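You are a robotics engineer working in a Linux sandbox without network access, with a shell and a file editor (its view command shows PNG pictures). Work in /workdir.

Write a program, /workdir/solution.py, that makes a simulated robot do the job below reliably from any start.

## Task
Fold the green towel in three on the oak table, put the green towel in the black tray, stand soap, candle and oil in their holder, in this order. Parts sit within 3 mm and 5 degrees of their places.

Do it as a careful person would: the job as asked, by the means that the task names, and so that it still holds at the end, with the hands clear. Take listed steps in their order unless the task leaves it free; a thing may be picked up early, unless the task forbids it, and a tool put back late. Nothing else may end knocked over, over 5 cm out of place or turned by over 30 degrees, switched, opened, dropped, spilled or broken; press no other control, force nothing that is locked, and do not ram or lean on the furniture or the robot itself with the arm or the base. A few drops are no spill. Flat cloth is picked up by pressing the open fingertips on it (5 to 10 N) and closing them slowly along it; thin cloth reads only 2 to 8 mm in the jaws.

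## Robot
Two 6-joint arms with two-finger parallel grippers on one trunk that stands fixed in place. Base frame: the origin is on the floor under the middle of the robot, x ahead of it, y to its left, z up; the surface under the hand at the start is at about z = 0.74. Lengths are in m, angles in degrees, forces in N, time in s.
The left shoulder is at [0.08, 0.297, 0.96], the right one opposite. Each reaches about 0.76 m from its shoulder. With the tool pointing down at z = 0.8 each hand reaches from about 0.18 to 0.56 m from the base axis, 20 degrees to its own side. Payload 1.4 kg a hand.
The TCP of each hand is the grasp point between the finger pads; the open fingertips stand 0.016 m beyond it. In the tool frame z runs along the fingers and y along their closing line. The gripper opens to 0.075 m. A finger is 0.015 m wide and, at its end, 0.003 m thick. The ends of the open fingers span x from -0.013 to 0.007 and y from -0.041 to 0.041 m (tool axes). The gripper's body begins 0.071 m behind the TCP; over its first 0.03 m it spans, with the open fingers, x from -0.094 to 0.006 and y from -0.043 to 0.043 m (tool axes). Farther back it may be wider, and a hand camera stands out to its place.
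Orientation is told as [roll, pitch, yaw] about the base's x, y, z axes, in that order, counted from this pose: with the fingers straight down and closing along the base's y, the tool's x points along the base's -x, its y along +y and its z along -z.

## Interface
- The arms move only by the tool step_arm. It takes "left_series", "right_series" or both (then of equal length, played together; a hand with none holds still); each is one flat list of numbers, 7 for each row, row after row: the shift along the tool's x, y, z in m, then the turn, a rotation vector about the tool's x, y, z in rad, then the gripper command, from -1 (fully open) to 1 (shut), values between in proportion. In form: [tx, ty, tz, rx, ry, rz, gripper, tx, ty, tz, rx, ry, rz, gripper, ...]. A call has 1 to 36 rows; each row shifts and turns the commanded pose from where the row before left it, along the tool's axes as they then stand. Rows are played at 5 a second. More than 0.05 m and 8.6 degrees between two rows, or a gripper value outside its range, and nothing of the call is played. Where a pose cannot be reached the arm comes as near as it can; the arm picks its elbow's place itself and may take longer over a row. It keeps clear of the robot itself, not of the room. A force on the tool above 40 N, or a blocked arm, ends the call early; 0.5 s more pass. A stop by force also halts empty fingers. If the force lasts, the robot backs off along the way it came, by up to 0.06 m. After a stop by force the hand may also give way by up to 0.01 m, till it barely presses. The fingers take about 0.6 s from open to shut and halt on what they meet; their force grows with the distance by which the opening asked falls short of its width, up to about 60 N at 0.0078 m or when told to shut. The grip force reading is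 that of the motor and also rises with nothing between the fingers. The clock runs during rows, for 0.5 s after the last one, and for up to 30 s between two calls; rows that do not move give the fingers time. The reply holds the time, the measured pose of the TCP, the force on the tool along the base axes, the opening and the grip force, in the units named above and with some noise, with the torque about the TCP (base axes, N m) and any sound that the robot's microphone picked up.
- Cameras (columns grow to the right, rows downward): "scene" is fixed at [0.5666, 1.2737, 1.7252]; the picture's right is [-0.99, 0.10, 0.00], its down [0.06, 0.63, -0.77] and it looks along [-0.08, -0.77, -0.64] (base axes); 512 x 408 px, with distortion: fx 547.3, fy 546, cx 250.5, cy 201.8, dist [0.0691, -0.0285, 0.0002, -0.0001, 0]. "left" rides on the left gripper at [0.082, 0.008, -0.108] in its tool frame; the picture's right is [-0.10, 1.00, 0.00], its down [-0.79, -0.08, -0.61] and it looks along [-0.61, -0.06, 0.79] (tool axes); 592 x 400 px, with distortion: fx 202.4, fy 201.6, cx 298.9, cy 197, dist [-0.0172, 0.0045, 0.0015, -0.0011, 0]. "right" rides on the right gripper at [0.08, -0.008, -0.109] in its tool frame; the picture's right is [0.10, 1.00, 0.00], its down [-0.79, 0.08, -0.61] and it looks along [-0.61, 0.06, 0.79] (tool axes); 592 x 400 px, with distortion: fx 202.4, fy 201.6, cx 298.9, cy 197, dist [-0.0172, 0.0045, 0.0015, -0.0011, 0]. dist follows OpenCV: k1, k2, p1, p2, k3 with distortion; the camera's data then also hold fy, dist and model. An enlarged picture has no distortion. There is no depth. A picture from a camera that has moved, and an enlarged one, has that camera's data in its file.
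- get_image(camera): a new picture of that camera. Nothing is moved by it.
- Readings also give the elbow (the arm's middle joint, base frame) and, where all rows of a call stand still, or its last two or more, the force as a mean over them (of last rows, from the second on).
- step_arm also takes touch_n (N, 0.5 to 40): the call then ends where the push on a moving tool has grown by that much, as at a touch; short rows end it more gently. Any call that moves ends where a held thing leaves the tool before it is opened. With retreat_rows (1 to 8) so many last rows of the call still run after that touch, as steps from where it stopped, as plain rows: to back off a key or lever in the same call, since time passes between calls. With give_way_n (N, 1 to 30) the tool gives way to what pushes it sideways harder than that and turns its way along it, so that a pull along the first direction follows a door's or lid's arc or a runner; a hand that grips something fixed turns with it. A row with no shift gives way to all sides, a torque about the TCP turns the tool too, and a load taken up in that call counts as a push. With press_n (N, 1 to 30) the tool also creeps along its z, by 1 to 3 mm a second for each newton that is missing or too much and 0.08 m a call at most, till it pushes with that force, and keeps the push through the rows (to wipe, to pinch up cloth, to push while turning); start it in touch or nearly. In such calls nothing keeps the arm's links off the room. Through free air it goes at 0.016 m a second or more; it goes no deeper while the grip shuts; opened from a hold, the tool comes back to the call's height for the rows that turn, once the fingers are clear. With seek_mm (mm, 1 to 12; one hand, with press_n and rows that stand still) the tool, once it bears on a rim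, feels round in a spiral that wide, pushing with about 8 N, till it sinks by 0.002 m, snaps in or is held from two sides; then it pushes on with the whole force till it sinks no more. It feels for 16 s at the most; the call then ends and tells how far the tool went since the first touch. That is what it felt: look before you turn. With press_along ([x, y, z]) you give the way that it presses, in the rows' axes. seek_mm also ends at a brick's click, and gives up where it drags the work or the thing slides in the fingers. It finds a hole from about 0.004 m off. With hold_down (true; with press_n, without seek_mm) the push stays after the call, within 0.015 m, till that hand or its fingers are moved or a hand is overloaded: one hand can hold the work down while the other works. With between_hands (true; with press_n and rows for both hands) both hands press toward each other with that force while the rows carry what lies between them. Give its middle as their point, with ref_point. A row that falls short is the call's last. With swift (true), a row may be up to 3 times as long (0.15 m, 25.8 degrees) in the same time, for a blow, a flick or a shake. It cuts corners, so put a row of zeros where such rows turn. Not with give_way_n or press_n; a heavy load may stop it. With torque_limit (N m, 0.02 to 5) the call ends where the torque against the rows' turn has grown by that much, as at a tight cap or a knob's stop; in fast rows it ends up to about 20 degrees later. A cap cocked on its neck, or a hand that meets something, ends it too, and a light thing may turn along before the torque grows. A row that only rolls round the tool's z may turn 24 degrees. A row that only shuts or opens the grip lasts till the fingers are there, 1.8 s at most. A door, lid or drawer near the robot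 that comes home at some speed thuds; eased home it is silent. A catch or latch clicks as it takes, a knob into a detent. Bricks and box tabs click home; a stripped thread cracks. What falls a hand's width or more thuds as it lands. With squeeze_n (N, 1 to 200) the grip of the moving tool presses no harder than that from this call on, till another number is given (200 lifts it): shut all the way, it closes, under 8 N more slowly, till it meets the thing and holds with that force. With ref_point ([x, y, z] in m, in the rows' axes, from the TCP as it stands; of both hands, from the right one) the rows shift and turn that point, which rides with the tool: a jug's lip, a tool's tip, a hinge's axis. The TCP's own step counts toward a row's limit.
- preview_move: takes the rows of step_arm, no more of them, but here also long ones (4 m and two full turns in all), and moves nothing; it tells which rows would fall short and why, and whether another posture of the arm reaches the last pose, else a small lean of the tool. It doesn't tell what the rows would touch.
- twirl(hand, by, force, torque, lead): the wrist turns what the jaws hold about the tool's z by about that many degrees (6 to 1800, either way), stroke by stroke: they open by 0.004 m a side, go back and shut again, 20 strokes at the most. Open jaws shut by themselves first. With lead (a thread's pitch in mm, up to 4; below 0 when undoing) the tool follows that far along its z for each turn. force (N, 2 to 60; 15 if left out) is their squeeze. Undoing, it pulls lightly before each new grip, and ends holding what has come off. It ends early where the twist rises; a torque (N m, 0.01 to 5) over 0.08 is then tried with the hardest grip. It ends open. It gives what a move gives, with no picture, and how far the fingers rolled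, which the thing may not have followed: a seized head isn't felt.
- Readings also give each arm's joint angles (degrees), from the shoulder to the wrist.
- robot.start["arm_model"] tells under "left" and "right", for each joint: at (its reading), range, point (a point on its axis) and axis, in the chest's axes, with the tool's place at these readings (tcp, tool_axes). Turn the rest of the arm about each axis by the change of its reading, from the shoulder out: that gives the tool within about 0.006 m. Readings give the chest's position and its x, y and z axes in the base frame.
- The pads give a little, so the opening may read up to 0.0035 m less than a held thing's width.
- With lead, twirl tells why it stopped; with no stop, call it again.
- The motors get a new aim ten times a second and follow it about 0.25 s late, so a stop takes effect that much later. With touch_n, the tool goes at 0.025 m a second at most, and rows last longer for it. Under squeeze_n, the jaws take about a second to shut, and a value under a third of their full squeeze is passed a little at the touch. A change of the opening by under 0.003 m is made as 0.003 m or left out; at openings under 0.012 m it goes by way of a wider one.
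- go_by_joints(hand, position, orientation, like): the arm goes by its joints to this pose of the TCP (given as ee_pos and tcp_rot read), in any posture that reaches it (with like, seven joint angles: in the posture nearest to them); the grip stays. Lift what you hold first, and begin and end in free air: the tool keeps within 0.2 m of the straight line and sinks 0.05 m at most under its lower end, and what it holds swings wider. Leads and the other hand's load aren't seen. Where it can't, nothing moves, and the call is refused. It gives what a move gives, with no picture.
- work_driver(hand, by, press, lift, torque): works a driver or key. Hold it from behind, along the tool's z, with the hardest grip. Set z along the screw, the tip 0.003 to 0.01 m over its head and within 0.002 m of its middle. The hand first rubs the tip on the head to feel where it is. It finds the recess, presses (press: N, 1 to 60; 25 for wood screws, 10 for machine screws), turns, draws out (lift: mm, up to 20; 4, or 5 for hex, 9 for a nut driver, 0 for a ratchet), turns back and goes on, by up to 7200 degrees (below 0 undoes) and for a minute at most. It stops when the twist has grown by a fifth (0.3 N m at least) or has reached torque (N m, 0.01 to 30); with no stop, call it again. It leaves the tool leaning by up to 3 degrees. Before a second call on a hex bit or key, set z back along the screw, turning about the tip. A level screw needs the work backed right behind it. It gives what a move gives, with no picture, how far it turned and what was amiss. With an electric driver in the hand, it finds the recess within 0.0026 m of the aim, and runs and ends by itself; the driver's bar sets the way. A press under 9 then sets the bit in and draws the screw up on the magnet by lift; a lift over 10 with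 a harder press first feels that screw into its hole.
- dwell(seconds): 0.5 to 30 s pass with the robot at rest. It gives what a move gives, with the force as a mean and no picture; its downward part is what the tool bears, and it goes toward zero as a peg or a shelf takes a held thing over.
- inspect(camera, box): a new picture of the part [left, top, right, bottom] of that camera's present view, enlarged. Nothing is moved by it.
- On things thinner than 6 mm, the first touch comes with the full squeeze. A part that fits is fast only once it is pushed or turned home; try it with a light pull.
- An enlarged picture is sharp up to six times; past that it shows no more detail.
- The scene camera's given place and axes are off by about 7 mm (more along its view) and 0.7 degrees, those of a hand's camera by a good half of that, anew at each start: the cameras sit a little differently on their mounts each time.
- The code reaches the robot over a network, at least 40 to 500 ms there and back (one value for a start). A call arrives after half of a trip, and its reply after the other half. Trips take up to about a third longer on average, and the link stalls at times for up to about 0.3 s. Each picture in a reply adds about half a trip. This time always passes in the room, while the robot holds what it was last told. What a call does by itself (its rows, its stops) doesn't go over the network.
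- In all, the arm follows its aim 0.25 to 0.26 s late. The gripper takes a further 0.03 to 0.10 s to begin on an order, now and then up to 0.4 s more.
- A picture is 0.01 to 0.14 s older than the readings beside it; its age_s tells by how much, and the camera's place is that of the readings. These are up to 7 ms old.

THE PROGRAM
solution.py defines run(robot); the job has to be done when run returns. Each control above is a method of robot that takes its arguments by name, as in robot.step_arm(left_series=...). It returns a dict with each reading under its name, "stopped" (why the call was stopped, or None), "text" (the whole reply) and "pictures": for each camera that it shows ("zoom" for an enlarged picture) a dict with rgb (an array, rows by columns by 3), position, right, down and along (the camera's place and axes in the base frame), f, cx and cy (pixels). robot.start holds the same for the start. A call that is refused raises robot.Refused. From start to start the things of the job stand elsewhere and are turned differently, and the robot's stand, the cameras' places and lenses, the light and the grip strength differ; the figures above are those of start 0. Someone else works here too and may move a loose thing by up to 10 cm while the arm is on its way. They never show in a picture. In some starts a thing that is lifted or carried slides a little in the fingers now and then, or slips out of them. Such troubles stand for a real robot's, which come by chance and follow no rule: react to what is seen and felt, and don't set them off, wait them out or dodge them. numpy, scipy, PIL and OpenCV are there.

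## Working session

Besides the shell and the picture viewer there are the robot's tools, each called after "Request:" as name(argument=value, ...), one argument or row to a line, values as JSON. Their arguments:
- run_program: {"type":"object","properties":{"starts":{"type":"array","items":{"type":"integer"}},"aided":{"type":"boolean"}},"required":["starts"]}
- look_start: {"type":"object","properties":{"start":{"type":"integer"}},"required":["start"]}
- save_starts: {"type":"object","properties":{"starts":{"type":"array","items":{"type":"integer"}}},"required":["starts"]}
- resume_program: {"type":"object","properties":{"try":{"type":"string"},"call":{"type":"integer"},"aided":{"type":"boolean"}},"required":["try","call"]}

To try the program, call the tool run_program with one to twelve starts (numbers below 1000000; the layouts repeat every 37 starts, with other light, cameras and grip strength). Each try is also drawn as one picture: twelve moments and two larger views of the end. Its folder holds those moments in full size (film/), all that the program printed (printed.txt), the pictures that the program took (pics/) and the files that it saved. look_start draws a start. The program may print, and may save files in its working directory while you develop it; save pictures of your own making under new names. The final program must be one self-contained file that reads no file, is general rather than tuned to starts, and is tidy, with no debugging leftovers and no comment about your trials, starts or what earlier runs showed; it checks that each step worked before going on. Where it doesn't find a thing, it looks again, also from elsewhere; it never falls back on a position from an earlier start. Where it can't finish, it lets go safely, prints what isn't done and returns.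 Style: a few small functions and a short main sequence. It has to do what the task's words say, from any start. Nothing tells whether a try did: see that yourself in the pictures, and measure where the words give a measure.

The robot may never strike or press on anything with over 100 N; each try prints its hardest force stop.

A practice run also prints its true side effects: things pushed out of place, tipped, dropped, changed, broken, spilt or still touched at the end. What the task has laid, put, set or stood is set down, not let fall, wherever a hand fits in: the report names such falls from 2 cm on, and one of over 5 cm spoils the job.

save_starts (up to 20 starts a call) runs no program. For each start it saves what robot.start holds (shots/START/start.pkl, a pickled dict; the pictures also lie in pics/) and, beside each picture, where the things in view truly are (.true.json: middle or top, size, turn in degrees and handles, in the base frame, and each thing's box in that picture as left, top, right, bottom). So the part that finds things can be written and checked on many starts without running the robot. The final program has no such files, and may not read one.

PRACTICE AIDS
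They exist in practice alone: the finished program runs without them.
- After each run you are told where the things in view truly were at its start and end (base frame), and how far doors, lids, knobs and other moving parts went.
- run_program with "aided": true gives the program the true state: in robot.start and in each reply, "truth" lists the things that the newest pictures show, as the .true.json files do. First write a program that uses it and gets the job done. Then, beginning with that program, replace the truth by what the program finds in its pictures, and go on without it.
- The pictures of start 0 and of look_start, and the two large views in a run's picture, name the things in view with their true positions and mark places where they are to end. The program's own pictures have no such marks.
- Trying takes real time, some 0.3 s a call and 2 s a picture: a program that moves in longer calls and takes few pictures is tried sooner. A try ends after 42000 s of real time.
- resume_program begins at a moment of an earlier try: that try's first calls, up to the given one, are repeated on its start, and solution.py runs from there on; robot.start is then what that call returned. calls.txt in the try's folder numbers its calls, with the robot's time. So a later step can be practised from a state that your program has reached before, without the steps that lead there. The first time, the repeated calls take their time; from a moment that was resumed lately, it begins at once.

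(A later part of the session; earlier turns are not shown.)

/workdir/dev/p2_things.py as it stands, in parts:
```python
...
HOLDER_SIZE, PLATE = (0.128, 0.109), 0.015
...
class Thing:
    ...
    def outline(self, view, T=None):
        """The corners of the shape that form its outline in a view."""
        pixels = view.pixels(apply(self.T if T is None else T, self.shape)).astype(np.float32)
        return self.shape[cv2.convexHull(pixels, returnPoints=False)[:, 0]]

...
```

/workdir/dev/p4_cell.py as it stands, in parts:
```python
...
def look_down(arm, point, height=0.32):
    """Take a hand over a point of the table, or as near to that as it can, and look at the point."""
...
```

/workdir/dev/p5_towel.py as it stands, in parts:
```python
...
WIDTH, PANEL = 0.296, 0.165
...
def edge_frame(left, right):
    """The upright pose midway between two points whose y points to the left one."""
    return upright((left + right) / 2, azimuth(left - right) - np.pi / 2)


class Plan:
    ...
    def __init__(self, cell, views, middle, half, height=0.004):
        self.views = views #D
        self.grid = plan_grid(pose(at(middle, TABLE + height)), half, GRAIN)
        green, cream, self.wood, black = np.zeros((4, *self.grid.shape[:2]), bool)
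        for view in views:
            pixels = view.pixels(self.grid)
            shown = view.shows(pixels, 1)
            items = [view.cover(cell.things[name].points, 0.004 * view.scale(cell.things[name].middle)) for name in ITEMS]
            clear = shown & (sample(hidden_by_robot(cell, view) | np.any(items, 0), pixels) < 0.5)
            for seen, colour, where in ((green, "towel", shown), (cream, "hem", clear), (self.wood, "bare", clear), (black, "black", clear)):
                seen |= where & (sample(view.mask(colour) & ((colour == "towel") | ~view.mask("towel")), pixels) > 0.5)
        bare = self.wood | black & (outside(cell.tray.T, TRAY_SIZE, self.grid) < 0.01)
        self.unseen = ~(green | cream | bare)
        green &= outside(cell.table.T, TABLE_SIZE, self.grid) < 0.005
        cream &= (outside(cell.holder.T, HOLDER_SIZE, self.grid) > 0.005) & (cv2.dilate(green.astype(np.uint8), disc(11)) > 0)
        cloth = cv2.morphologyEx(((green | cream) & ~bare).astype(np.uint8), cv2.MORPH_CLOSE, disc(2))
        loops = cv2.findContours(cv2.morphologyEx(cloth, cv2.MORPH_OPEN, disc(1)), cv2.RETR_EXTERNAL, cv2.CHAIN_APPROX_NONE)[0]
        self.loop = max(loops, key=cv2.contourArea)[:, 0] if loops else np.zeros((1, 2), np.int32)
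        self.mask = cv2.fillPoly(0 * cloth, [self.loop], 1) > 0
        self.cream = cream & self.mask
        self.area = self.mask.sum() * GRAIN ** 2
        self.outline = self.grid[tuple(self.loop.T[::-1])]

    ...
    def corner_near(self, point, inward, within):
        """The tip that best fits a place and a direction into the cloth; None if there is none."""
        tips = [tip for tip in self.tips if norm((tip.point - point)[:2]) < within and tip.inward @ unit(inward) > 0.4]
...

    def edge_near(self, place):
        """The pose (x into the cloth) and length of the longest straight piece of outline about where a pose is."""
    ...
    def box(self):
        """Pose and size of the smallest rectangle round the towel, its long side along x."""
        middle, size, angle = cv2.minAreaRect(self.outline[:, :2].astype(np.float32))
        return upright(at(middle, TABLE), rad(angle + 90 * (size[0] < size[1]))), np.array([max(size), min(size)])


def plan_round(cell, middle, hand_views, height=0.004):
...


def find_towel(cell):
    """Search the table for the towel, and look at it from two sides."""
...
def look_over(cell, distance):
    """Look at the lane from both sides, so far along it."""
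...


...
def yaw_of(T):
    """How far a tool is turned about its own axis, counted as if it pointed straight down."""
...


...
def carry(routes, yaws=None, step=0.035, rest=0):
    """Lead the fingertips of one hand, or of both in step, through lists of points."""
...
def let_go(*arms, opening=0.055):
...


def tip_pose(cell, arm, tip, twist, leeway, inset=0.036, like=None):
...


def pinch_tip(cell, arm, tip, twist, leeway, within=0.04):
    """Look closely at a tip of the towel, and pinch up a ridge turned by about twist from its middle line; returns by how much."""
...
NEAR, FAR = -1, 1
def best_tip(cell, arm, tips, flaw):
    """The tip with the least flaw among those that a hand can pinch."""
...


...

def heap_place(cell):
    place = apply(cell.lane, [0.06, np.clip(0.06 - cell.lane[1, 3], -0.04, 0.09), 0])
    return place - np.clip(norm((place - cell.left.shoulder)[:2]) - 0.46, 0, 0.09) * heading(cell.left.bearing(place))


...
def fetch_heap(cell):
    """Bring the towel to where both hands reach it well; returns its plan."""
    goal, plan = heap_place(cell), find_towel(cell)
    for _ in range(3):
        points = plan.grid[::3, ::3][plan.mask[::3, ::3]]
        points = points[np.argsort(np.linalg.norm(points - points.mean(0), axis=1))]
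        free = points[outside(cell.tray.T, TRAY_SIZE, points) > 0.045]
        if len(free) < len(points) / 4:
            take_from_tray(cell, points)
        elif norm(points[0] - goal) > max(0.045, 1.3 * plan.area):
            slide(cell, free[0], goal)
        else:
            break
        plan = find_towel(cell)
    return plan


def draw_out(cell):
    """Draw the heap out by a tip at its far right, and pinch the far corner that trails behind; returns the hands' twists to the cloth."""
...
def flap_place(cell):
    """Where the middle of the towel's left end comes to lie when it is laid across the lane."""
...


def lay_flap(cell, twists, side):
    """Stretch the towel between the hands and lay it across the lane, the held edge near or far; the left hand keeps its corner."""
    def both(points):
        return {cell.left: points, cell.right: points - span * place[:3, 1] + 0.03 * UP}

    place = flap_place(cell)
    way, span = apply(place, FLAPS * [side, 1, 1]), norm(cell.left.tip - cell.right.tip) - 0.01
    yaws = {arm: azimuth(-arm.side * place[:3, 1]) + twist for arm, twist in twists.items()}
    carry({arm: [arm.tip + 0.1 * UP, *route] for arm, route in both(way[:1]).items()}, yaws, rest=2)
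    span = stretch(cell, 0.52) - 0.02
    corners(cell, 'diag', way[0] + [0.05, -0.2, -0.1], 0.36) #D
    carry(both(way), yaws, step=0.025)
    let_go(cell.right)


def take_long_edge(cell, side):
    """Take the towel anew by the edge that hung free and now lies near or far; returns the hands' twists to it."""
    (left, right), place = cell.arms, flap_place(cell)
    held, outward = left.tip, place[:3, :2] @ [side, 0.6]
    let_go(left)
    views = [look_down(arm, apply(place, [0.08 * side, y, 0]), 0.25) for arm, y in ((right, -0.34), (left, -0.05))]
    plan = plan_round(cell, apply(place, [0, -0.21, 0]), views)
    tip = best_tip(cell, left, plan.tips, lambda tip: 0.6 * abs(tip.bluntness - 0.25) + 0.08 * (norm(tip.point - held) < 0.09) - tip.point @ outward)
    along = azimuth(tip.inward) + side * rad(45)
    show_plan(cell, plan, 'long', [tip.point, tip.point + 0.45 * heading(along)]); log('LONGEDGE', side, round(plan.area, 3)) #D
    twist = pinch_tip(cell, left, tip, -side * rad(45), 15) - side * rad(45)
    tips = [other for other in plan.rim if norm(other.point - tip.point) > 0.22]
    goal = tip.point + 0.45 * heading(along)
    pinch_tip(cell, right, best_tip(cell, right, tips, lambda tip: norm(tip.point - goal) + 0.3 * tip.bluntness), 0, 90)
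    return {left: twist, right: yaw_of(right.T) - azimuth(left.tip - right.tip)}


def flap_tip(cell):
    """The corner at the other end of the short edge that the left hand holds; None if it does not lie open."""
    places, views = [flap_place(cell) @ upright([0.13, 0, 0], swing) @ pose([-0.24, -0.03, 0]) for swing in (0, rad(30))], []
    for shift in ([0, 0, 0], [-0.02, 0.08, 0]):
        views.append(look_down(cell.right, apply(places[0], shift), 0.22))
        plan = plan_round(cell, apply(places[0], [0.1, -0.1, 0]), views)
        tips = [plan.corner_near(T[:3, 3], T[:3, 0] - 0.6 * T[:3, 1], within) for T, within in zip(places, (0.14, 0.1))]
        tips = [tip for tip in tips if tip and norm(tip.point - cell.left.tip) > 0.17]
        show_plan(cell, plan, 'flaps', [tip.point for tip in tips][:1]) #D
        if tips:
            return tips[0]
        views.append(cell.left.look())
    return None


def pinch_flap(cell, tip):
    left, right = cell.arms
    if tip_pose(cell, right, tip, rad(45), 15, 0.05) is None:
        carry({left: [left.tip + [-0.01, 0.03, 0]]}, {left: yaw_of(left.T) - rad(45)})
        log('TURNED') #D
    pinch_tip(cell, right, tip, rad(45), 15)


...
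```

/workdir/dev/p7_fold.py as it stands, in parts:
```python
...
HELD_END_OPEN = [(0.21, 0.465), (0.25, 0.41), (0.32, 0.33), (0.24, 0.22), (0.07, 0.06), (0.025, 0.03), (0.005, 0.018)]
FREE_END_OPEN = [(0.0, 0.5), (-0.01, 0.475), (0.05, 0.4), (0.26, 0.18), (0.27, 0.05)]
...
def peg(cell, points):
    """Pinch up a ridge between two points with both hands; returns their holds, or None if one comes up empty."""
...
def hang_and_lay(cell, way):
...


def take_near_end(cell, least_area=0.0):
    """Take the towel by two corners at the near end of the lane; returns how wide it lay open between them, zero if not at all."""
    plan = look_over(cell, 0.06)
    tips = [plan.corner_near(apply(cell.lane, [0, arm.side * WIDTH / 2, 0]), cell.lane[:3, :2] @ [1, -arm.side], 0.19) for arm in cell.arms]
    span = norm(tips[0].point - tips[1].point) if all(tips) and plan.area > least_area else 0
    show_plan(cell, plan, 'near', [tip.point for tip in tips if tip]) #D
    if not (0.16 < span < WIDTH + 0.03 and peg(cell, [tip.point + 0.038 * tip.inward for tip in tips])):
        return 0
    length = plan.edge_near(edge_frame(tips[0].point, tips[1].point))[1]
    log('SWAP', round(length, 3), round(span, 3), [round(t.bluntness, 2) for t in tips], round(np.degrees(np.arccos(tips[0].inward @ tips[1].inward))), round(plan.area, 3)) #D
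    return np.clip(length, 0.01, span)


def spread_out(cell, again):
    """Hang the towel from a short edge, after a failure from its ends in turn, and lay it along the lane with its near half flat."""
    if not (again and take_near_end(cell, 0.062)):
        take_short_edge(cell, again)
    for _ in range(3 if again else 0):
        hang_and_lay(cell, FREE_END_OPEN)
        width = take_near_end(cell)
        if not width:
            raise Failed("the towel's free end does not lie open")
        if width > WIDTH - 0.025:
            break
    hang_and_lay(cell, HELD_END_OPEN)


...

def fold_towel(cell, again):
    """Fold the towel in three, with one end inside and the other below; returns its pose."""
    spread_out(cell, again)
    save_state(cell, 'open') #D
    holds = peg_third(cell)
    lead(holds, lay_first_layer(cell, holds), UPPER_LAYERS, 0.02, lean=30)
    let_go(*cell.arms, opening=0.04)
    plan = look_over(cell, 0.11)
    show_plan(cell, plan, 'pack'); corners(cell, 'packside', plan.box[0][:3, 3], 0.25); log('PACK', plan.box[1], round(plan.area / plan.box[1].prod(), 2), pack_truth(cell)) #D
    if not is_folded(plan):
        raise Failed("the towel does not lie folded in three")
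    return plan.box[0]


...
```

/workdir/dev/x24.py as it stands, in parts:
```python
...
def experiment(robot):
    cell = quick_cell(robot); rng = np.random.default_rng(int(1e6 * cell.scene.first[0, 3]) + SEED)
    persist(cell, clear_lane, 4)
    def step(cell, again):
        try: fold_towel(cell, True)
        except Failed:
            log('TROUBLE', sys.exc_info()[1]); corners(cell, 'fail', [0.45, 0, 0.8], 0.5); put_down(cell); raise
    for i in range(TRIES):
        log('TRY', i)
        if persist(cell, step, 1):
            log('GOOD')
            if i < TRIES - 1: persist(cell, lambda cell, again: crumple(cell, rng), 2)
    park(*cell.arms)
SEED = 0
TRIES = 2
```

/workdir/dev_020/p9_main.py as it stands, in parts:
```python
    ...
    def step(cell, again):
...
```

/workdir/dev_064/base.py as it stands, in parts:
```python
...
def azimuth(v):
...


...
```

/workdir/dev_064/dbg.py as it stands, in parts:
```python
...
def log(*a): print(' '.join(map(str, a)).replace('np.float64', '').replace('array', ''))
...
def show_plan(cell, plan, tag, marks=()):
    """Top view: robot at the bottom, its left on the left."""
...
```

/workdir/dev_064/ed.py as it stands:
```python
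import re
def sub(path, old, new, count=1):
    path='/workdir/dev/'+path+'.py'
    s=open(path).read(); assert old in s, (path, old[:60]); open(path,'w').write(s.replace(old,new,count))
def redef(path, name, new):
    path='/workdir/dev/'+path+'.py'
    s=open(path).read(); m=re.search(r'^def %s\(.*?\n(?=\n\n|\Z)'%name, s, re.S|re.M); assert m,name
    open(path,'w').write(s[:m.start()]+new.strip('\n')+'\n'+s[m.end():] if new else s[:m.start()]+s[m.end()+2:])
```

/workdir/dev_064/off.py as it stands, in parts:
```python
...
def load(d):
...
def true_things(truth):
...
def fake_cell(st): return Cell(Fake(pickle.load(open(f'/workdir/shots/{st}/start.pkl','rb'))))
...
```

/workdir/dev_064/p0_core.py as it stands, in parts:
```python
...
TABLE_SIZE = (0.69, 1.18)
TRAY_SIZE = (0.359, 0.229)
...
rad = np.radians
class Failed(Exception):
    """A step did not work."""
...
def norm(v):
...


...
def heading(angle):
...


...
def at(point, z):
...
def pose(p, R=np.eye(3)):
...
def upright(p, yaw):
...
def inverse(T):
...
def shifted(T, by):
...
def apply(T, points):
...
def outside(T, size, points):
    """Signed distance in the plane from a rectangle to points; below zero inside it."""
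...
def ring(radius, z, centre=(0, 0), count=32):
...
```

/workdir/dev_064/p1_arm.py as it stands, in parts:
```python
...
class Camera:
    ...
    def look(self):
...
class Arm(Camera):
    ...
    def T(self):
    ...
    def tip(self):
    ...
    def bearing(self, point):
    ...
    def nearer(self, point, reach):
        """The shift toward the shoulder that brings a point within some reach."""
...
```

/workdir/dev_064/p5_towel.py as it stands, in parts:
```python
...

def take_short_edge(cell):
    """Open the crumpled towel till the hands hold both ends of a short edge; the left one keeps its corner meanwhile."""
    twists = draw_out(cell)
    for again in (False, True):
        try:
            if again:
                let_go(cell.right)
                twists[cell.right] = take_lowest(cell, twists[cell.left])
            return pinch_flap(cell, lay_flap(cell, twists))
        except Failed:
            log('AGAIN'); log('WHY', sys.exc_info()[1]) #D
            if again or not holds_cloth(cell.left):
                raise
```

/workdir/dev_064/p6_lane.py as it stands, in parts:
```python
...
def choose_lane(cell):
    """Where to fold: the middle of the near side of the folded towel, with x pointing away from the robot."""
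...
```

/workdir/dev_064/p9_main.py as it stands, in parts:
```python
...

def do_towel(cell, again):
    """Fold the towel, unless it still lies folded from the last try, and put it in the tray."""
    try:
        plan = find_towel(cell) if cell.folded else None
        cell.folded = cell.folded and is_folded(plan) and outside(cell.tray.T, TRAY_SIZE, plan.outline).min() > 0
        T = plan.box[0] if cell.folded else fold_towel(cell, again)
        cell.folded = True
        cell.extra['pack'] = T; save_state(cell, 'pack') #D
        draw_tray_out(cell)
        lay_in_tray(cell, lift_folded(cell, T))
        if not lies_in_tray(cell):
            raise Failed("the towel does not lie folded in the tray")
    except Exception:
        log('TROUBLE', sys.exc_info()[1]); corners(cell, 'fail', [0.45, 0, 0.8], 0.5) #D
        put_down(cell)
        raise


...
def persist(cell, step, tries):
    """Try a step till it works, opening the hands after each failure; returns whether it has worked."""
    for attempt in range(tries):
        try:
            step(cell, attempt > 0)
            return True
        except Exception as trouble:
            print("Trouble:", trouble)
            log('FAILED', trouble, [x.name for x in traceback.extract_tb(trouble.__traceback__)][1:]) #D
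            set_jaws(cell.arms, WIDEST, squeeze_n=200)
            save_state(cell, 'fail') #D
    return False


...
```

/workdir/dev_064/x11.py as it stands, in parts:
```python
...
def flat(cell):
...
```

View /workdir/tmp/a.png

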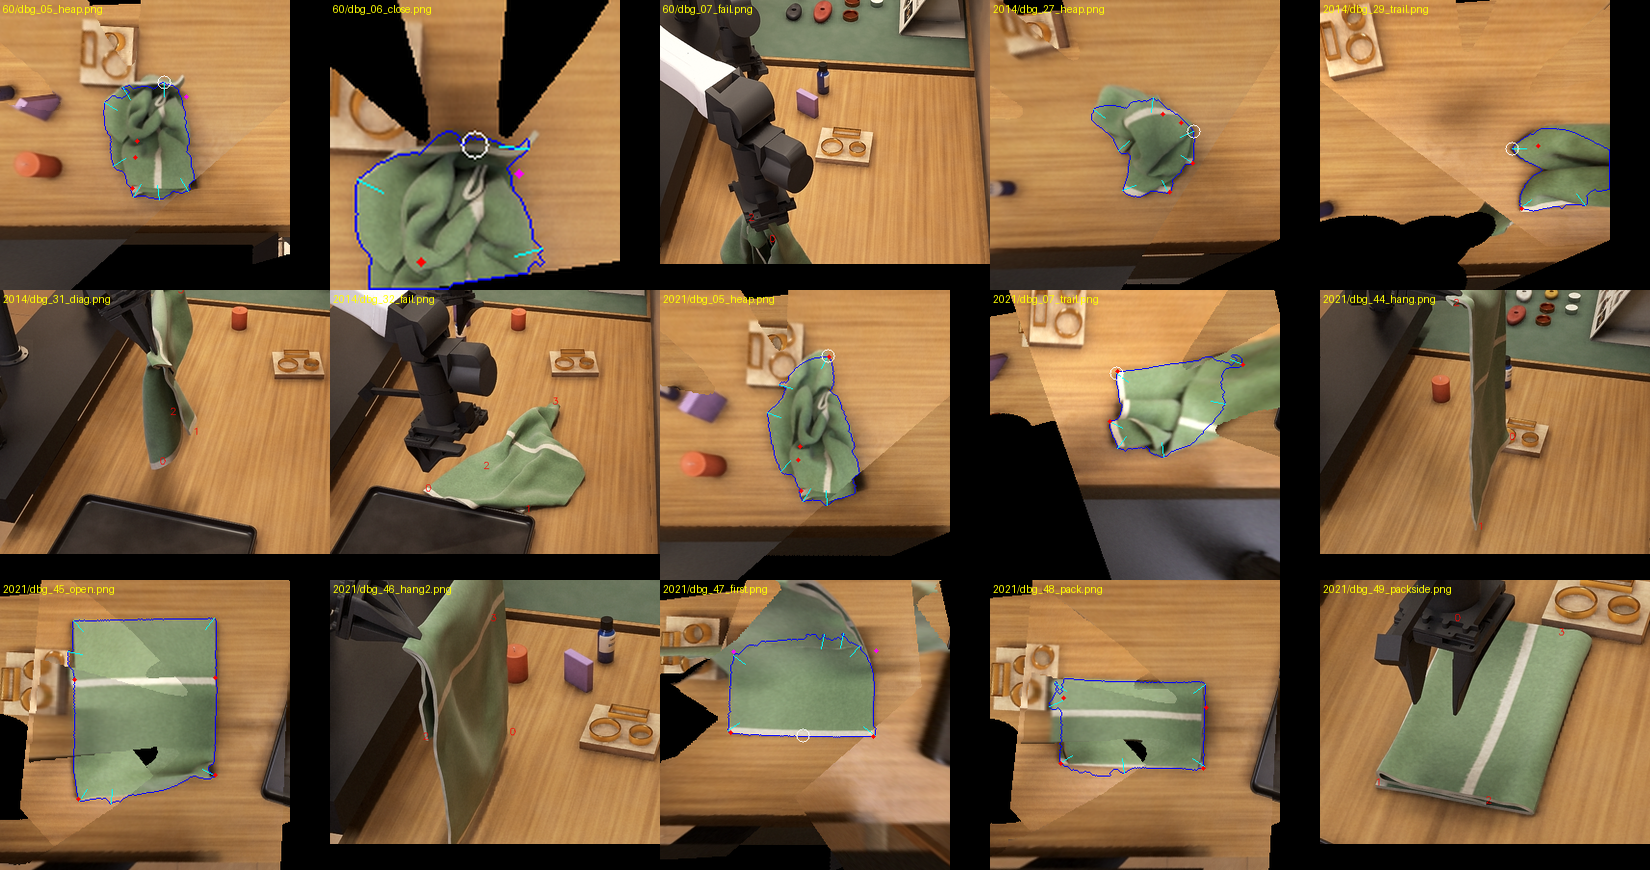

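```bash
cd /workdir; cat > dev/t57.py <<'EOF'
exec(open('/workdir/dev/off.py').read())
from multiprocessing import Pool
def one(st):
    c=fake_cell(st); tr={}
    for n in (st,st+37,740000+st):
        for f in glob.glob(f'/workdir/shots/{n}/**/*.true.json',recursive=True):
            j=json.load(open(f)); j=j if isinstance(j,list) else j.get('things',j)
            for t in j: tr[t['name']]=t
    th=true_things(list(tr.values()))
    if any(t.T is None for t in th.values()): return st,[n for n,t in th.items() if t.T is None]
    for n,t in th.items(): c.things[n].T=t.T
    c.left.wall=c.right.wall=c.table.T@pose([TABLE_SIZE[0]/2,0,0])
    c.lane=choose_lane(c); k=np.array(tr['green towel']['own_corners']); m=np.array(tr['green towel']['centre']); g=heap_place(c)
    pts=np.vstack([k,m+ring(0.08,0)])+at(g-m,0)
    P=flap_place(c)
    return st,c.lane[:2,3],round(np.degrees(azimuth(c.lane[:3,0]))),'slide',(g-m)[:2],'clear %.3f'%outside(c.holder.T,HOLDER_SIZE,pts).min(),'flap',P[:2,3],'tray',c.tray.T[:2,3]
for r in Pool(4).map(one,range(37)): print(*r)
EOF
python dev/t57.py
```

```text
0 [0.34 0.03] 0 slide [-0.133  0.032] clear 0.182 flap [0.464 0.039] tray [ 0.511 -0.305]
1 [ 0.33 -0.04] 0 slide [-0.097  0.174] clear 0.171 flap [ 0.454 -0.021] tray [ 0.424 -0.363]
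2 [ 0.33 -0.06] 0 slide [-0.059  0.286] clear 0.055 flap [ 0.454 -0.041] tray [ 0.483 -0.527]
3 [ 0.34 -0.1 ] 0 slide [-0.095 -0.017] clear 0.152 flap [ 0.464 -0.081] tray [ 0.56  -0.461]
4 [ 0.3  -0.17] 0 slide [-0.105  0.172] clear 0.144 flap [ 0.42  -0.148] tray [ 0.391 -0.51 ]
5 [ 0.3  -0.26] 0 slide [-0.085  0.302] clear 0.169 flap [ 0.377 -0.193] tray [ 0.355 -0.763]
6 [ 0.38 -0.05] 0 slide [-0.165  0.117] clear 0.030 flap [ 0.5  -0.03] tray [ 0.557 -0.501]
7 [ 0.33 -0.04] 0 slide [-0.109  0.154] clear 0.125 flap [ 0.454 -0.021] tray [ 0.41 -0.38]
8 [ 0.37 -0.09] 0 slide [-0.097  0.111] clear 0.284 flap [ 0.481 -0.064] tray [ 0.209 -0.346]
9 [ 0.38 -0.04] 0 slide [-0.152  0.121] clear 0.286 flap [ 0.504 -0.021] tray [ 0.53  -0.383]
10 [ 0.32 -0.14] 0 slide [-0.031  0.075] clear 0.064 flap [ 0.442 -0.12 ] tray [ 0.49  -0.521]
11 [ 0.33 -0.07] 0 slide [0.009 0.161] clear 0.166 flap [ 0.454 -0.051] tray [ 0.46  -0.472]
12 [ 0.33 -0.05] 0 slide [-0.134  0.087] clear 0.142 flap [ 0.454 -0.031] tray [ 0.466 -0.406]
13 [ 0.33 -0.05] 0 slide [-0.079  0.139] clear 0.225 flap [ 0.454 -0.031] tray [ 0.475 -0.432]
14 [ 0.31 -0.22] 0 slide [-0.122  0.389] clear -0.014 flap [ 0.4  -0.17] tray [ 0.488 -0.755]
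15 [ 0.34 -0.03] 0 slide [-0.086  0.045] clear 0.043 flap [ 0.464 -0.011] tray [ 0.518 -0.371]
16 [ 0.33 -0.05] 0 slide [-0.012  0.053] clear 0.163 flap [ 0.454 -0.031] tray [ 0.415 -0.427]
17 [ 0.34 -0.03] 0 slide [-0.109  0.252] clear 0.178 flap [ 0.464 -0.011] tray [ 0.572 -0.509]
18 [ 0.3  -0.27] 0 slide [-0.092  0.245] clear 0.141 flap [ 0.373 -0.197] tray [ 0.478 -0.636]
19 [ 0.33 -0.01] 0 slide [-0.152  0.036] clear 0.155 flap [0.454 0.009] tray [ 0.411 -0.373]
20 [ 0.36 -0.04] -10 slide [-0.1    0.049] clear 0.061 flap [ 0.48  -0.051] tray [ 0.482 -0.352]
21 ['table']
22 [ 0.34 -0.05] 0 slide [-0.13   0.306] clear 0.130 flap [ 0.464 -0.031] tray [ 0.541 -0.504]
23 [ 0.3  -0.27] 0 slide [-0.149  0.275] clear 0.048 flap [ 0.373 -0.197] tray [ 0.418 -0.668]
24 [ 0.33 -0.03] 0 slide [-0.07   0.013] clear 0.333 flap [ 0.454 -0.011] tray [ 0.352 -0.344]
25 [ 0.33 -0.18] 0 slide [-0.199  0.178] clear 0.158 flap [ 0.427 -0.139] tray [ 0.46 -0.55]
26 [ 0.33 -0.03] 0 slide [-0.086  0.083] clear 0.258 flap [ 0.454 -0.011] tray [ 0.454 -0.39 ]
27 [ 0.32 -0.14] 0 slide [-0.168  0.157] clear 0.114 flap [ 0.442 -0.12 ] tray [ 0.43 -0.54]
28 [ 0.33 -0.06] 0 slide [-0.124  0.107] clear 0.055 flap [ 0.454 -0.041] tray [ 0.5   -0.436]
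29 [0.32 0.16] 0 slide [-0.053 -0.054] clear 0.151 flap [0.444 0.059] tray [ 0.375 -0.187]
30 [ 0.32 -0.12] 0 slide [-0.112  0.003] clear 0.153 flap [ 0.444 -0.101] tray [ 0.413 -0.448]
31 [0.33 0.01] 0 slide [-0.022  0.055] clear 0.200 flap [0.454 0.029] tray [ 0.471 -0.304]
32 [ 0.34 -0.03] 0 slide [-0.069  0.043] clear 0.328 flap [ 0.464 -0.011] tray [ 0.523 -0.398]
33 [ 0.34 -0.09] 0 slide [-0.165  0.186] clear 0.239 flap [ 0.464 -0.071] tray [ 0.491 -0.41 ]
34 [ 0.33 -0.22] 0 slide [-0.156  0.161] clear 0.034 flap [ 0.409 -0.161] tray [ 0.549 -0.621]
35 [ 0.33 -0.07] 0 slide [-0.126  0.153] clear 0.148 flap [ 0.454 -0.051] tray [ 0.478 -0.409]
36 [ 0.33 -0.05] 0 slide [-0.15   0.035] clear 0.062 flap [ 0.454 -0.031] tray [ 0.506 -0.349]
```

```bash
cd /workdir/dev; python - <<'EOF'
from ed import *
redef('p5_towel','heap_place','''
def heap_place(cell, shape):
    """Where both hands reach the middle of a heap well, with its outline clear of the holder."""
    def cost(shift):
        return norm(shift) - 2 * min(outside(cell.holder.T, HOLDER_SIZE, place + shift + shape).min(), 0.075)

    place = apply(cell.lane, [0.06, np.clip(0.06 - cell.lane[1, 3], -0.04, 0.09), 0])
    place -= np.clip(norm((place - cell.left.shoulder)[:2]) - 0.46, 0, 0.09) * heading(cell.left.bearing(place))
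    return place + min(product((0, -0.01, -0.02), np.linspace(0, -0.08, 9), [0]), key=cost)
''')
sub('p5_towel','''    goal, plan = heap_place(cell), find_towel(cell)
''','''    plan = find_towel(cell)
''')
sub('p5_towel','''        free = points[outside(cell.tray.T, TRAY_SIZE, points) > 0.045]
''','''        free, goal = points[outside(cell.tray.T, TRAY_SIZE, points) > 0.045], heap_place(cell, plan.outline - points[0])
''')
sub('x24','heap_place(cell)','heap_place(cell, ring(0.1, 0))')
sub('p5_towel','''        self.cream = cream & self.mask
''','''        self.green, self.cream = green & self.mask, cream & self.mask
''')
sub('p5_towel','''        """Pose and size of the smallest rectangle round the towel, its long side along x."""
        middle, size, angle = cv2.minAreaRect(self.outline[:, :2].astype(np.float32))
''','''        """Pose and size of the smallest rectangle round the towel's green, its long side along x."""
        points = self.grid[self.green] if self.green.any() else self.outline
        middle, size, angle = cv2.minAreaRect(points[:, :2].astype(np.float32))
''')
redef('p5_towel','flap_place','''
def flap_place(cell, side):
    """Where the middle of the towel's left end comes to lie when it is laid across the lane, its held edge near or far."""
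    aside, yaw = {FAR: (0.07, rad(14)), NEAR: (0.0, rad(3))}[side]
    end = upright(apply(cell.lane, [0.25, np.clip(aside - cell.lane[1, 3], aside - 0.14, 0.05), 0]), azimuth(cell.lane[:3, 0]) / 2 + yaw)
    end = shifted(end, cell.left.nearer(end[:3, 3], 0.64))
    end = shifted(end, -max(apply(inverse(cell.right.wall) @ end, [0, -0.42, 0])[0] + 0.1, 0) * cell.right.wall[:3, 0])
    return end @ pose([-0.13, 0, 0])
''')
sub('p5_towel','''lay it across the lane, the held edge near or far; the left hand keeps its corner."""''','''lay it across the lane; the left one keeps its corner. Returns their span."""''')
sub('p5_towel','''    place = flap_place(cell)
''','''    place = flap_place(cell, side)
''')
sub('p5_towel','''    let_go(cell.right)


def take_long''','''    let_go(cell.right)
    return span


def take_long''')
redef('p5_towel','take_long_edge','''
def take_free_edge(cell, side):
    """Take the towel anew by the left end of the edge that hung free, and by a point far from that; returns the hands' twists."""
    def left_flaw(tip):
        return tip.point @ place[:3, :2] @ [side, -0.6] + 0.6 * abs(tip.bluntness - 0.25) + 0.08 * (norm(tip.point - held) < 0.09)

    def right_flaw(tip):
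        way = tip.point - first.point
        return 0.3 * (tip.bluntness + norm(way - 0.45 * heading(azimuth(first.inward) - side * rad(45)))) - min(norm(way), 0.5)

    (left, right), place, held = cell.arms, flap_place(cell, side), cell.left.tip
    let_go(left)
    views = [look_down(arm, apply(place, [x * side, y, 0]), 0.25) for arm, x, y in ((right, -0.05, -0.38), (left, 0.12, 0), (left, -0.08, -0.05))]
    plan = plan_round(cell, apply(place, [0, -0.21, 0]), views)
    show_plan(cell, plan, 'long'); log('LONGEDGE', -side, round(plan.area, 3)) #D
    first = best_tip(cell, left, plan.tips, left_flaw)
    twist = pinch_tip(cell, left, first, side * rad(45), 15) + side * rad(45)
    pinch_tip(cell, right, best_tip(cell, right, plan.rim, right_flaw), 0, 90)
    return {left: twist, right: yaw_of(right.T) - azimuth(left.tip - right.tip)}
''')
redef('p5_towel','flap_tip','''
def flap_tip(cell, side):
    """The corner at the other end of the short edge that the left hand holds."""
    places = [flap_place(cell, side) @ upright([0.13 * side, 0, 0], swing * side) @ pose([-0.24 * side, -0.03, 0]) for swing in (0, rad(30))]
    views = []
    for shift in ([0, 0, 0], [-0.02 * side, 0.08, 0]):
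        views.append(look_down(cell.right, apply(places[0], shift), 0.22))
        plan = plan_round(cell, apply(places[0], [0.1 * side, -0.1, 0]), views)
        tips = [plan.corner_near(T[:3, 3], T[:3, :2] @ [side, -0.6], within) for T, within in zip(places, (0.14, 0.1))]
        tips = [tip for tip in tips if tip and norm(tip.point - cell.left.tip) > 0.17]
        show_plan(cell, plan, 'flaps', [tip.point for tip in tips][:1]) #D
        if cell.extra.pop('spoil', 0): break #D
        if tips:
            return tips[0]
        views.append(cell.left.look())
    raise Failed("no second corner of the towel lies open")
''')
redef('p5_towel','pinch_flap','''
def pinch_flap(cell, side):
    (left, right), tip = cell.arms, flap_tip(cell, side)
    if tip_pose(cell, right, tip, side * rad(45), 15, 0.05) is None:
        carry({left: [left.tip + [-0.01 * side, 0.03, 0]]}, {left: yaw_of(left.T) - rad(45)})
        log('TURNED') #D
    pinch_tip(cell, right, tip, side * rad(45), 15)
''')
redef('p5_towel','take_short_edge','''
def take_short_edge(cell):
    """Hang the crumpled towel from its long edges in turn till a short one lies open, and take that; returns how many turns it took."""
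    twists = draw_out(cell)
    for turns, side in enumerate((FAR, NEAR) * 3):
        if lay_flap(cell, twists, side) > 0.33:
            try:
                pinch_flap(cell, side)
                return turns
            except Failed:
                log('AGAIN'); log('WHY', sys.exc_info()[1]) #D
                let_go(cell.right)
        twists = take_free_edge(cell, side)
    raise Failed("the towel does not come open")
''')
redef('p7_fold','take_near_end','''
def take_near_end(cell, least_area=0.0):
    """Take the towel by two corners at the near end of the lane; returns how wide it lay open between them, zero if not at all."""
    for distance in (0.06, 0.14):
        plan = look_over(cell, distance)
        tips = [plan.corner_near(apply(cell.lane, [0, arm.side * WIDTH / 2, 0]), cell.lane[:3, :2] @ [1, -arm.side], 0.19) for arm in cell.arms]
        span = norm(tips[0].point - tips[1].point) if all(tips) else 0
        show_plan(cell, plan, 'near', [tip.point for tip in tips if tip]) #D
        if plan.area < least_area:
            break
        with suppress(Failed):
            if 0.16 < span < WIDTH + 0.03 and peg(cell, [tip.point + 0.038 * tip.inward for tip in tips]):
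                log('SWAP', round(plan.edge_near(edge_frame(tips[0].point, tips[1].point))[1], 3), round(span, 3), round(plan.area, 3)) #D
                return np.clip(plan.edge_near(edge_frame(tips[0].point, tips[1].point))[1], 0.01, span)
    return 0
''')
redef('p7_fold','spread_out','''
def spread_out(cell, failures):
    """Hang the towel from a short edge, after any hitch from its ends in turn, and lay it along the lane with its near half flat."""
    turns = 0 if failures % 3 and take_near_end(cell, 0.062) else take_short_edge(cell)
    for _ in range(3 if failures or turns else 0):
        hang_and_lay(cell, FREE_END_OPEN)
        width = take_near_end(cell)
        if not width:
            raise Failed("the towel's free end does not lie open")
        if width > WIDTH - 0.025:
            break
    hang_and_lay(cell, HELD_END_OPEN)
''')
sub('p7_fold','def fold_towel(cell, again):','def fold_towel(cell, failures):')
sub('p7_fold','spread_out(cell, again)','spread_out(cell, failures)')
sub('p9_main','def do_towel(cell, again):','def do_towel(cell, failures):')
sub('p9_main','fold_towel(cell, again)','fold_towel(cell, failures)')
sub('p9_main','''    for attempt in range(tries):
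        try:
            step(cell, attempt > 0)''','''    for failures in range(tries):
        try:
            step(cell, failures)''')
sub('x24','fold_towel(cell, True)','fold_towel(cell, 1 + i % 2)')
sub('x24',"        log('TRY', i)\n","        log('TRY', i); cell.extra['spoil'] = i == 0\n")
EOF
head -20 p0_core.py; grep -n "again" p8_items.py p4_cell.py p9_main.py; grep -n "distance" p5_towel.py p7_fold.py | head -20
```

```text
"""Fold the towel in three, lay it in the tray, then stand soap, candle and oil in their holder."""
from collections import namedtuple
from functools import cached_property, lru_cache
from itertools import chain, permutations, product

import cv2
import numpy as np
from scipy import ndimage, optimize
from scipy.spatial import ConvexHull, distance
from scipy.spatial.transform import Rotation

TABLE = 0.74
TABLE_SIZE = (0.69, 1.18)
TRAY_SIZE = (0.359, 0.229)
UP = np.array([0.0, 0.0, 1.0])
DOWN = np.diag([-1.0, 1.0, -1.0])
rad = np.radians


class Failed(Exception):
p4_cell.py:162:def get_bearings(cell, again):
p4_cell.py:164:    for camera in (*cell.arms, cell.scene) if again else ():
p9_main.py:5:def clear_lane(cell, again):
p9_main.py:7:    if again:
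p9_main.py:37:def do_item(cell, again):
p9_main.py:39:    find_items(cell, again)
p9_main.py:45:def put_back(cell, again):
p9_main.py:85:    persist(cell, lambda cell, again: park(*cell.arms), 2)
p5_towel.py:133:def stand_by(cell, arms, distance=0.06):
p5_towel.py:137:        point = apply(cell.lane, [distance, 0.17 * arm.side, 0.16])
p5_towel.py:143:def look_over(cell, distance):
p5_towel.py:145:    stand_by(cell, cell.arms, min(max(distance, 0.02), 0.16))
p5_towel.py:146:    return plan_round(cell, apply(cell.lane, [distance, 0, 0]), [arm.look() for arm in cell.arms])
p7_fold.py:7:# Ways of the fingertips, as pairs of distance along the lane or the tray, and height.
p7_fold.py:80:    def ends(distance, height):
p7_fold.py:81:        return apply(cell.lane, [[distance, span / 2, height], [distance, -span / 2, height]])
p7_fold.py:101:    for distance in (0.06, 0.14):
p7_fold.py:102:        plan = look_over(cell, distance)
```

```bash
cd /workdir/dev; sed -i 's/^from functools import/from contextlib import suppress\nfrom functools import/' p0_core.py; sed -i -E 's/\bagain\b([):,]| else)/failures\1/' p4_cell.py p9_main.py; sed -i -E '133,146s/\bdistance\b/ahead/g' p5_towel.py; sed -i -E '80,102s/\bdistance\b/ahead/g' p7_fold.py; grep -n "failures" p4_cell.py p9_main.py; grep -n -A22 "^def find_items" p8_items.py; sed -i 's/TRIES = 2/TRIES = 3/' x24.py; cd ..; dev/build.sh x24
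```

```text
p4_cell.py:162:def get_bearings(cell, failures):
p4_cell.py:164:    for camera in (*cell.arms, cell.scene) if failures else ():
p9_main.py:5:def clear_lane(cell, failures):
p9_main.py:7:    if failures:
p9_main.py:19:def do_towel(cell, failures):
p9_main.py:24:        T = plan.box[0] if cell.folded else fold_towel(cell, failures)
p9_main.py:37:def do_item(cell, failures):
p9_main.py:39:    find_items(cell, failures)
p9_main.py:45:def put_back(cell, failures):
p9_main.py:64:    for failures in range(tries):
p9_main.py:66:            step(cell, failures)
p9_main.py:85:    persist(cell, lambda cell, failures: park(*cell.arms), 2)
340:def find_items(cell, closely):
341-    """Find the holder and the items that are not in it yet; after trouble, look at those from close by."""
342-    loose = [item for item in cell.items if item not in cell.seated]
343-    for item in loose if closely else ():
344-        examine(cell, item)
345-    survey(cell, ([] if closely else loose) + [cell.holder])
346-    log('SURVEY', true_error(cell, cell.holder)) #D
347-    for item, place in cell.seated.items():
348-        item.T = cell.holder.T @ place
```

Request:
run_program(
  starts=[60,62,66,67,70,71,2014,204],
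  aided=true,
)

```text
start 60: the program ran to its end; ended at 1384 s after 695 calls; force stops 0; side effects: none; picture: runs/069_start60/film.png
truly, at the start (base frame, m): green towel middle [0.461, -0.379, 0.766], its own corners [[0.346, -0.325, 0.747], [0.449, -0.325, 0.743], [0.585, -0.444, 0.744], [0.461, -0.332, 0.743]], 21% lying open; oak table top [0.485, -0.33, 0.74], turned 90.0 degrees; guest tray top [0.418, -0.668, 0.745], turned -106.0 degrees; stone holder middle [0.507, -0.05, 0.755], turned -3.0 degrees; guest soap middle [0.317, 0.039, 0.77], turned 68.0 degrees; votive candle middle [0.264, -0.177, 0.767], turned 121.0 degrees; bath oil middle [0.334, -0.046, 0.782], turned 57.0 degrees; black tray middle [0.418, -0.668, 0.751], turned -106.0 degrees
truly, at the end (base frame, m): green towel middle [0.449, -0.281, 0.749], its own corners [[0.522, -0.424, 0.749], [0.511, -0.129, 0.749], [0.37, -0.132, 0.743], [0.376, -0.426, 0.743]], 34% lying open; oak table top [0.485, -0.33, 0.74], turned 90.0 degrees; guest tray top [0.418, -0.668, 0.745], turned -106.0 degrees; stone holder middle [0.507, -0.05, 0.755], turned -3.0 degrees; guest soap middle [0.402, 0.078, 0.77], turned 146.0 degrees; votive candle middle [0.385, -0.05, 0.767], turned 62.0 degrees; bath oil middle [0.34, 0.056, 0.756], turned 68.0 degrees; black pebble middle [0.31, 0.531, 0.748], turned -93.0 degrees; grey pebble middle [0.311, 0.674, 0.749], turned -86.0 degrees

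start 62: the program ran to its end; ended at 858 s after 478 calls; force stops 1, the hardest at 41 N; side effects: none; picture: runs/069_start62/film.png
truly, at the start (base frame, m): green towel middle [0.556, -0.229, 0.77], its own corners [[0.508, -0.111, 0.745], [0.586, -0.183, 0.743], [0.615, -0.359, 0.743], [0.601, -0.186, 0.743]], 18% lying open; oak table top [0.585, -0.23, 0.74], turned 90.0 degrees; guest tray top [0.46, -0.55, 0.745], turned -106.0 degrees; stone holder middle [0.65, 0.079, 0.755], turned -125.0 degrees; guest soap middle [0.316, 0.167, 0.77], turned -110.0 degrees; votive candle middle [0.46, 0.071, 0.767], turned 149.0 degrees; bath oil middle [0.46, 0.278, 0.782], turned 73.0 degrees; black pebble middle [0.41, 0.631, 0.748], turned -93.0 degrees; red pebble middle [0.495, 0.638, 0.749], turned -95.0 degrees; grey pebble middle [0.411, 0.774, 0.749], turned -86.0 degrees; black tray middle [0.46, -0.55, 0.751], turned -106.0 degrees
truly, at the end (base frame, m): green towel middle [0.447, -0.175, 0.749], its own corners [[0.518, -0.319, 0.749], [0.515, -0.026, 0.749], [0.361, -0.028, 0.743], [0.367, -0.326, 0.744]], 36% lying open; oak table top [0.585, -0.23, 0.74], turned 90.0 degrees; guest tray top [0.459, -0.55, 0.745], turned -106.0 degrees; stone holder middle [0.65, 0.079, 0.755], turned -125.0 degrees; guest soap middle [0.316, 0.167, 0.77], turned -110.0 degrees; votive candle middle [0.418, 0.15, 0.767], turned 60.0 degrees; bath oil middle [0.46, 0.278, 0.782], turned 73.0 degrees

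start 66: the program ran to its end; ended at 1037 s after 604 calls; force stops 0; side effects: none; picture: runs/069_start66/film.png
truly, at the start (base frame, m): green towel middle [0.433, 0.174, 0.769], its own corners [[0.34, 0.258, 0.748], [0.43, 0.236, 0.743], [0.551, 0.085, 0.743], [0.46, 0.244, 0.743]], 18% lying open; oak table top [0.485, 0.17, 0.74], turned 90.0 degrees; guest tray top [0.375, -0.187, 0.745], turned -68.0 degrees; stone holder middle [0.33, 0.415, 0.755], turned -9.0 degrees; guest soap middle [0.407, 0.639, 0.77], turned -24.0 degrees; votive candle middle [0.483, 0.529, 0.767], turned 58.0 degrees; bath oil middle [0.52, 0.645, 0.782], turned 152.0 degrees; black tray middle [0.375, -0.187, 0.751], turned -68.0 degrees
truly, at the end (base frame, m): green towel middle [0.521, -0.122, 0.745], its own corners [[0.31, 0.054, 0.757], [0.571, 0.152, 0.749], [0.747, -0.287, 0.744], [0.549, -0.344, 0.743]], 93% lying open; oak table top [0.485, 0.17, 0.74], turned 90.0 degrees; guest tray top [0.228, 0.027, 0.745], turned -18.0 degrees; stone holder middle [0.33, 0.415, 0.755], turned -9.0 degrees; guest soap middle [0.407, 0.639, 0.77], turned -24.0 degrees; votive candle middle [0.483, 0.529, 0.767], turned 58.0 degrees; bath oil middle [0.52, 0.645, 0.782], turned 152.0 degrees

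start 67: the program ran to its end; ended at 798 s after 424 calls; force stops 0; side effects: none; picture: runs/069_start67/film.png
truly, at the start (base frame, m): green towel middle [0.492, -0.033, 0.766], its own corners [[0.388, 0.033, 0.751], [0.486, 0.029, 0.743], [0.62, -0.109, 0.743], [0.486, 0.037, 0.743]], 18% lying open; oak table top [0.535, -0.08, 0.74], turned 90.0 degrees; guest tray top [0.413, -0.448, 0.745], turned -85.0 degrees; stone holder middle [0.613, 0.168, 0.755], turned -73.0 degrees; guest soap middle [0.315, 0.2, 0.77], turned -63.0 degrees; votive candle middle [0.312, 0.361, 0.767], turned 130.0 degrees; bath oil middle [0.517, 0.342, 0.782], turned -99.0 degrees
truly, at the end (base frame, m): green towel middle [0.599, -0.147, 0.758], its own corners [[0.562, -0.182, 0.808], [0.509, -0.144, 0.743], [0.535, 0.015, 0.743], [0.6, 0.003, 0.757]], 31% lying open; oak table top [0.535, -0.08, 0.74], turned 90.0 degrees; guest tray top [0.413, -0.448, 0.745], turned -85.0 degrees; stone holder middle [0.613, 0.168, 0.755], turned -73.0 degrees; guest soap middle [0.315, 0.2, 0.77], turned -63.0 degrees; votive candle middle [0.312, 0.361, 0.767], turned 130.0 degrees; bath oil middle [0.517, 0.342, 0.782], turned -99.0 degrees

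start 70: the program ran to its end; ended at 676 s after 395 calls; force stops 0; side effects: none; picture: runs/069_start70/film.png
truly, at the start (base frame, m): green towel middle [0.565, -0.186, 0.767], its own corners [[0.459, -0.109, 0.751], [0.573, -0.132, 0.743], [0.669, -0.288, 0.743], [0.594, -0.134, 0.743]], 19% lying open; oak table top [0.585, -0.13, 0.74], turned 90.0 degrees; guest tray top [0.491, -0.41, 0.745], turned -82.0 degrees; stone holder middle [0.681, 0.246, 0.755], turned -51.0 degrees; guest soap middle [0.467, 0.187, 0.77], turned 133.0 degrees; votive candle middle [0.325, 0.36, 0.767], turned -93.0 degrees; bath oil middle [0.468, 0.091, 0.782], turned -100.0 degrees; black tray middle [0.491, -0.41, 0.751], turned -82.0 degrees
truly, at the end (base frame, m): green towel middle [0.435, -0.089, 0.749], its own corners [[0.359, 0.061, 0.743], [0.354, -0.238, 0.743], [0.473, -0.241, 0.748], [0.486, 0.054, 0.749]], 38% lying open; oak table top [0.585, -0.13, 0.74], turned 90.0 degrees; guest tray top [0.491, -0.41, 0.745], turned -82.0 degrees; stone holder middle [0.681, 0.246, 0.755], turned -51.0 degrees; guest soap middle [0.467, 0.187, 0.77], turned 133.0 degrees; votive candle middle [0.325, 0.36, 0.767], turned -93.0 degrees; bath oil middle [0.467, 0.318, 0.782], turned -64.0 degrees

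start 71: the program ran to its end; ended at 1008 s after 629 calls; force stops 0; side effects: none; picture: runs/069_start71/film.png
truly, at the start (base frame, m): green towel middle [0.496, -0.226, 0.766], its own corners [[0.381, -0.168, 0.749], [0.489, -0.171, 0.743], [0.604, -0.307, 0.75], [0.5, -0.17, 0.749]], 21% lying open; oak table top [0.585, -0.28, 0.74], turned 90.0 degrees; guest tray top [0.549, -0.621, 0.745], turned -78.0 degrees; stone holder middle [0.512, 0.023, 0.755], turned 0.0 degrees; guest soap middle [0.346, 0.041, 0.77], turned -14.0 degrees; votive candle middle [0.409, 0.149, 0.767], turned 152.0 degrees; bath oil middle [0.396, -0.034, 0.782], turned -89.0 degrees; black pebble middle [0.41, 0.581, 0.748], turned -93.0 degrees; red pebble middle [0.495, 0.588, 0.749], turned -95.0 degrees; candle cup middle [0.58, 0.58, 0.746], turned 90.0 degrees; grey pebble middle [0.411, 0.724, 0.749], turned -86.0 degrees; candle cup middle [0.58, 0.66, 0.746], turned 90.0 degrees; white pebble middle [0.494, 0.735, 0.748], turned -84.0 degrees
truly, at the end (base frame, m): green towel middle [0.447, -0.224, 0.749], its own corners [[0.367, -0.375, 0.743], [0.361, -0.078, 0.744], [0.494, -0.074, 0.749], [0.5, -0.366, 0.749]], 37% lying open; oak table top [0.585, -0.28, 0.74], turned 90.0 degrees; guest tray top [0.549, -0.621, 0.745], turned -78.0 degrees; stone holder middle [0.512, 0.023, 0.755], turned 0.0 degrees; guest soap middle [0.49, 0.211, 0.77], turned -12.0 degrees; votive candle middle [0.409, 0.149, 0.767], turned 152.0 degrees; bath oil middle [0.312, 0.115, 0.782], turned -168.0 degrees

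start 2014: the program ran to its end; ended at 700 s after 434 calls; force stops 0; side effects: none; picture: runs/069_start2014/film.png
truly, at the start (base frame, m): green towel middle [0.402, -0.013, 0.768], its own corners [[0.291, 0.049, 0.747], [0.392, 0.048, 0.742], [0.529, -0.086, 0.743], [0.395, 0.051, 0.764]], 18% lying open; oak table top [0.485, -0.03, 0.74], turned 90.0 degrees; guest tray top [0.415, -0.427, 0.745], turned -93.0 degrees; stone holder middle [0.621, 0.27, 0.755], turned 11.0 degrees; guest soap middle [0.254, 0.446, 0.77], turned -29.0 degrees; votive candle middle [0.433, 0.455, 0.767], turned -173.0 degrees; bath oil middle [0.279, 0.336, 0.782], turned -2.0 degrees
truly, at the end (base frame, m): green towel middle [0.448, -0.062, 0.749], its own corners [[0.521, 0.084, 0.751], [0.51, -0.21, 0.749], [0.359, -0.209, 0.744], [0.365, 0.088, 0.743]], 36% lying open; oak table top [0.485, -0.03, 0.74], turned 90.0 degrees; guest tray top [0.415, -0.427, 0.745], turned -93.0 degrees; stone holder middle [0.621, 0.27, 0.755], turned 11.0 degrees; guest soap middle [0.254, 0.446, 0.77], turned -29.0 degrees; votive candle middle [0.433, 0.455, 0.767], turned -173.0 degrees; bath oil middle [0.279, 0.336, 0.782], turned -2.0 degrees

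start 204: the program ran to its end; ended at 0 s after 0 calls; force stops 0; side effects: none; picture: runs/069_start204/film.png
truly, at the start (base frame, m): green towel middle [0.542, 0.024, 0.771], its own corners [[0.433, 0.098, 0.744], [0.535, 0.091, 0.743], [0.67, -0.049, 0.743], [0.543, 0.086, 0.761]], 18% lying open; guest tray top [0.411, -0.373, 0.745], turned -69.0 degrees; stone holder middle [0.498, 0.361, 0.755], turned 26.0 degrees; guest soap middle [0.306, 0.487, 0.77], turned 32.0 degrees; votive candle middle [0.403, 0.526, 0.767], turned 161.0 degrees; bath oil middle [0.297, 0.278, 0.782], turned 68.0 degrees; black tray middle [0.411, -0.373, 0.751], turned -69.0 degrees
truly, at the end (base frame, m): green towel middle [0.542, 0.024, 0.771], its own corners [[0.433, 0.098, 0.744], [0.535, 0.091, 0.743], [0.67, -0.049, 0.743], [0.543, 0.086, 0.761]], 18% lying open; guest tray top [0.411, -0.373, 0.745], turned -69.0 degrees; stone holder middle [0.498, 0.361, 0.755], turned 26.0 degrees; guest soap middle [0.306, 0.487, 0.77], turned 32.0 degrees; votive candle middle [0.403, 0.526, 0.767], turned 161.0 degrees; bath oil middle [0.297, 0.278, 0.782], turned 68.0 degrees; black tray middle [0.411, -0.373, 0.751], turned -69.0 degrees
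EXC
```

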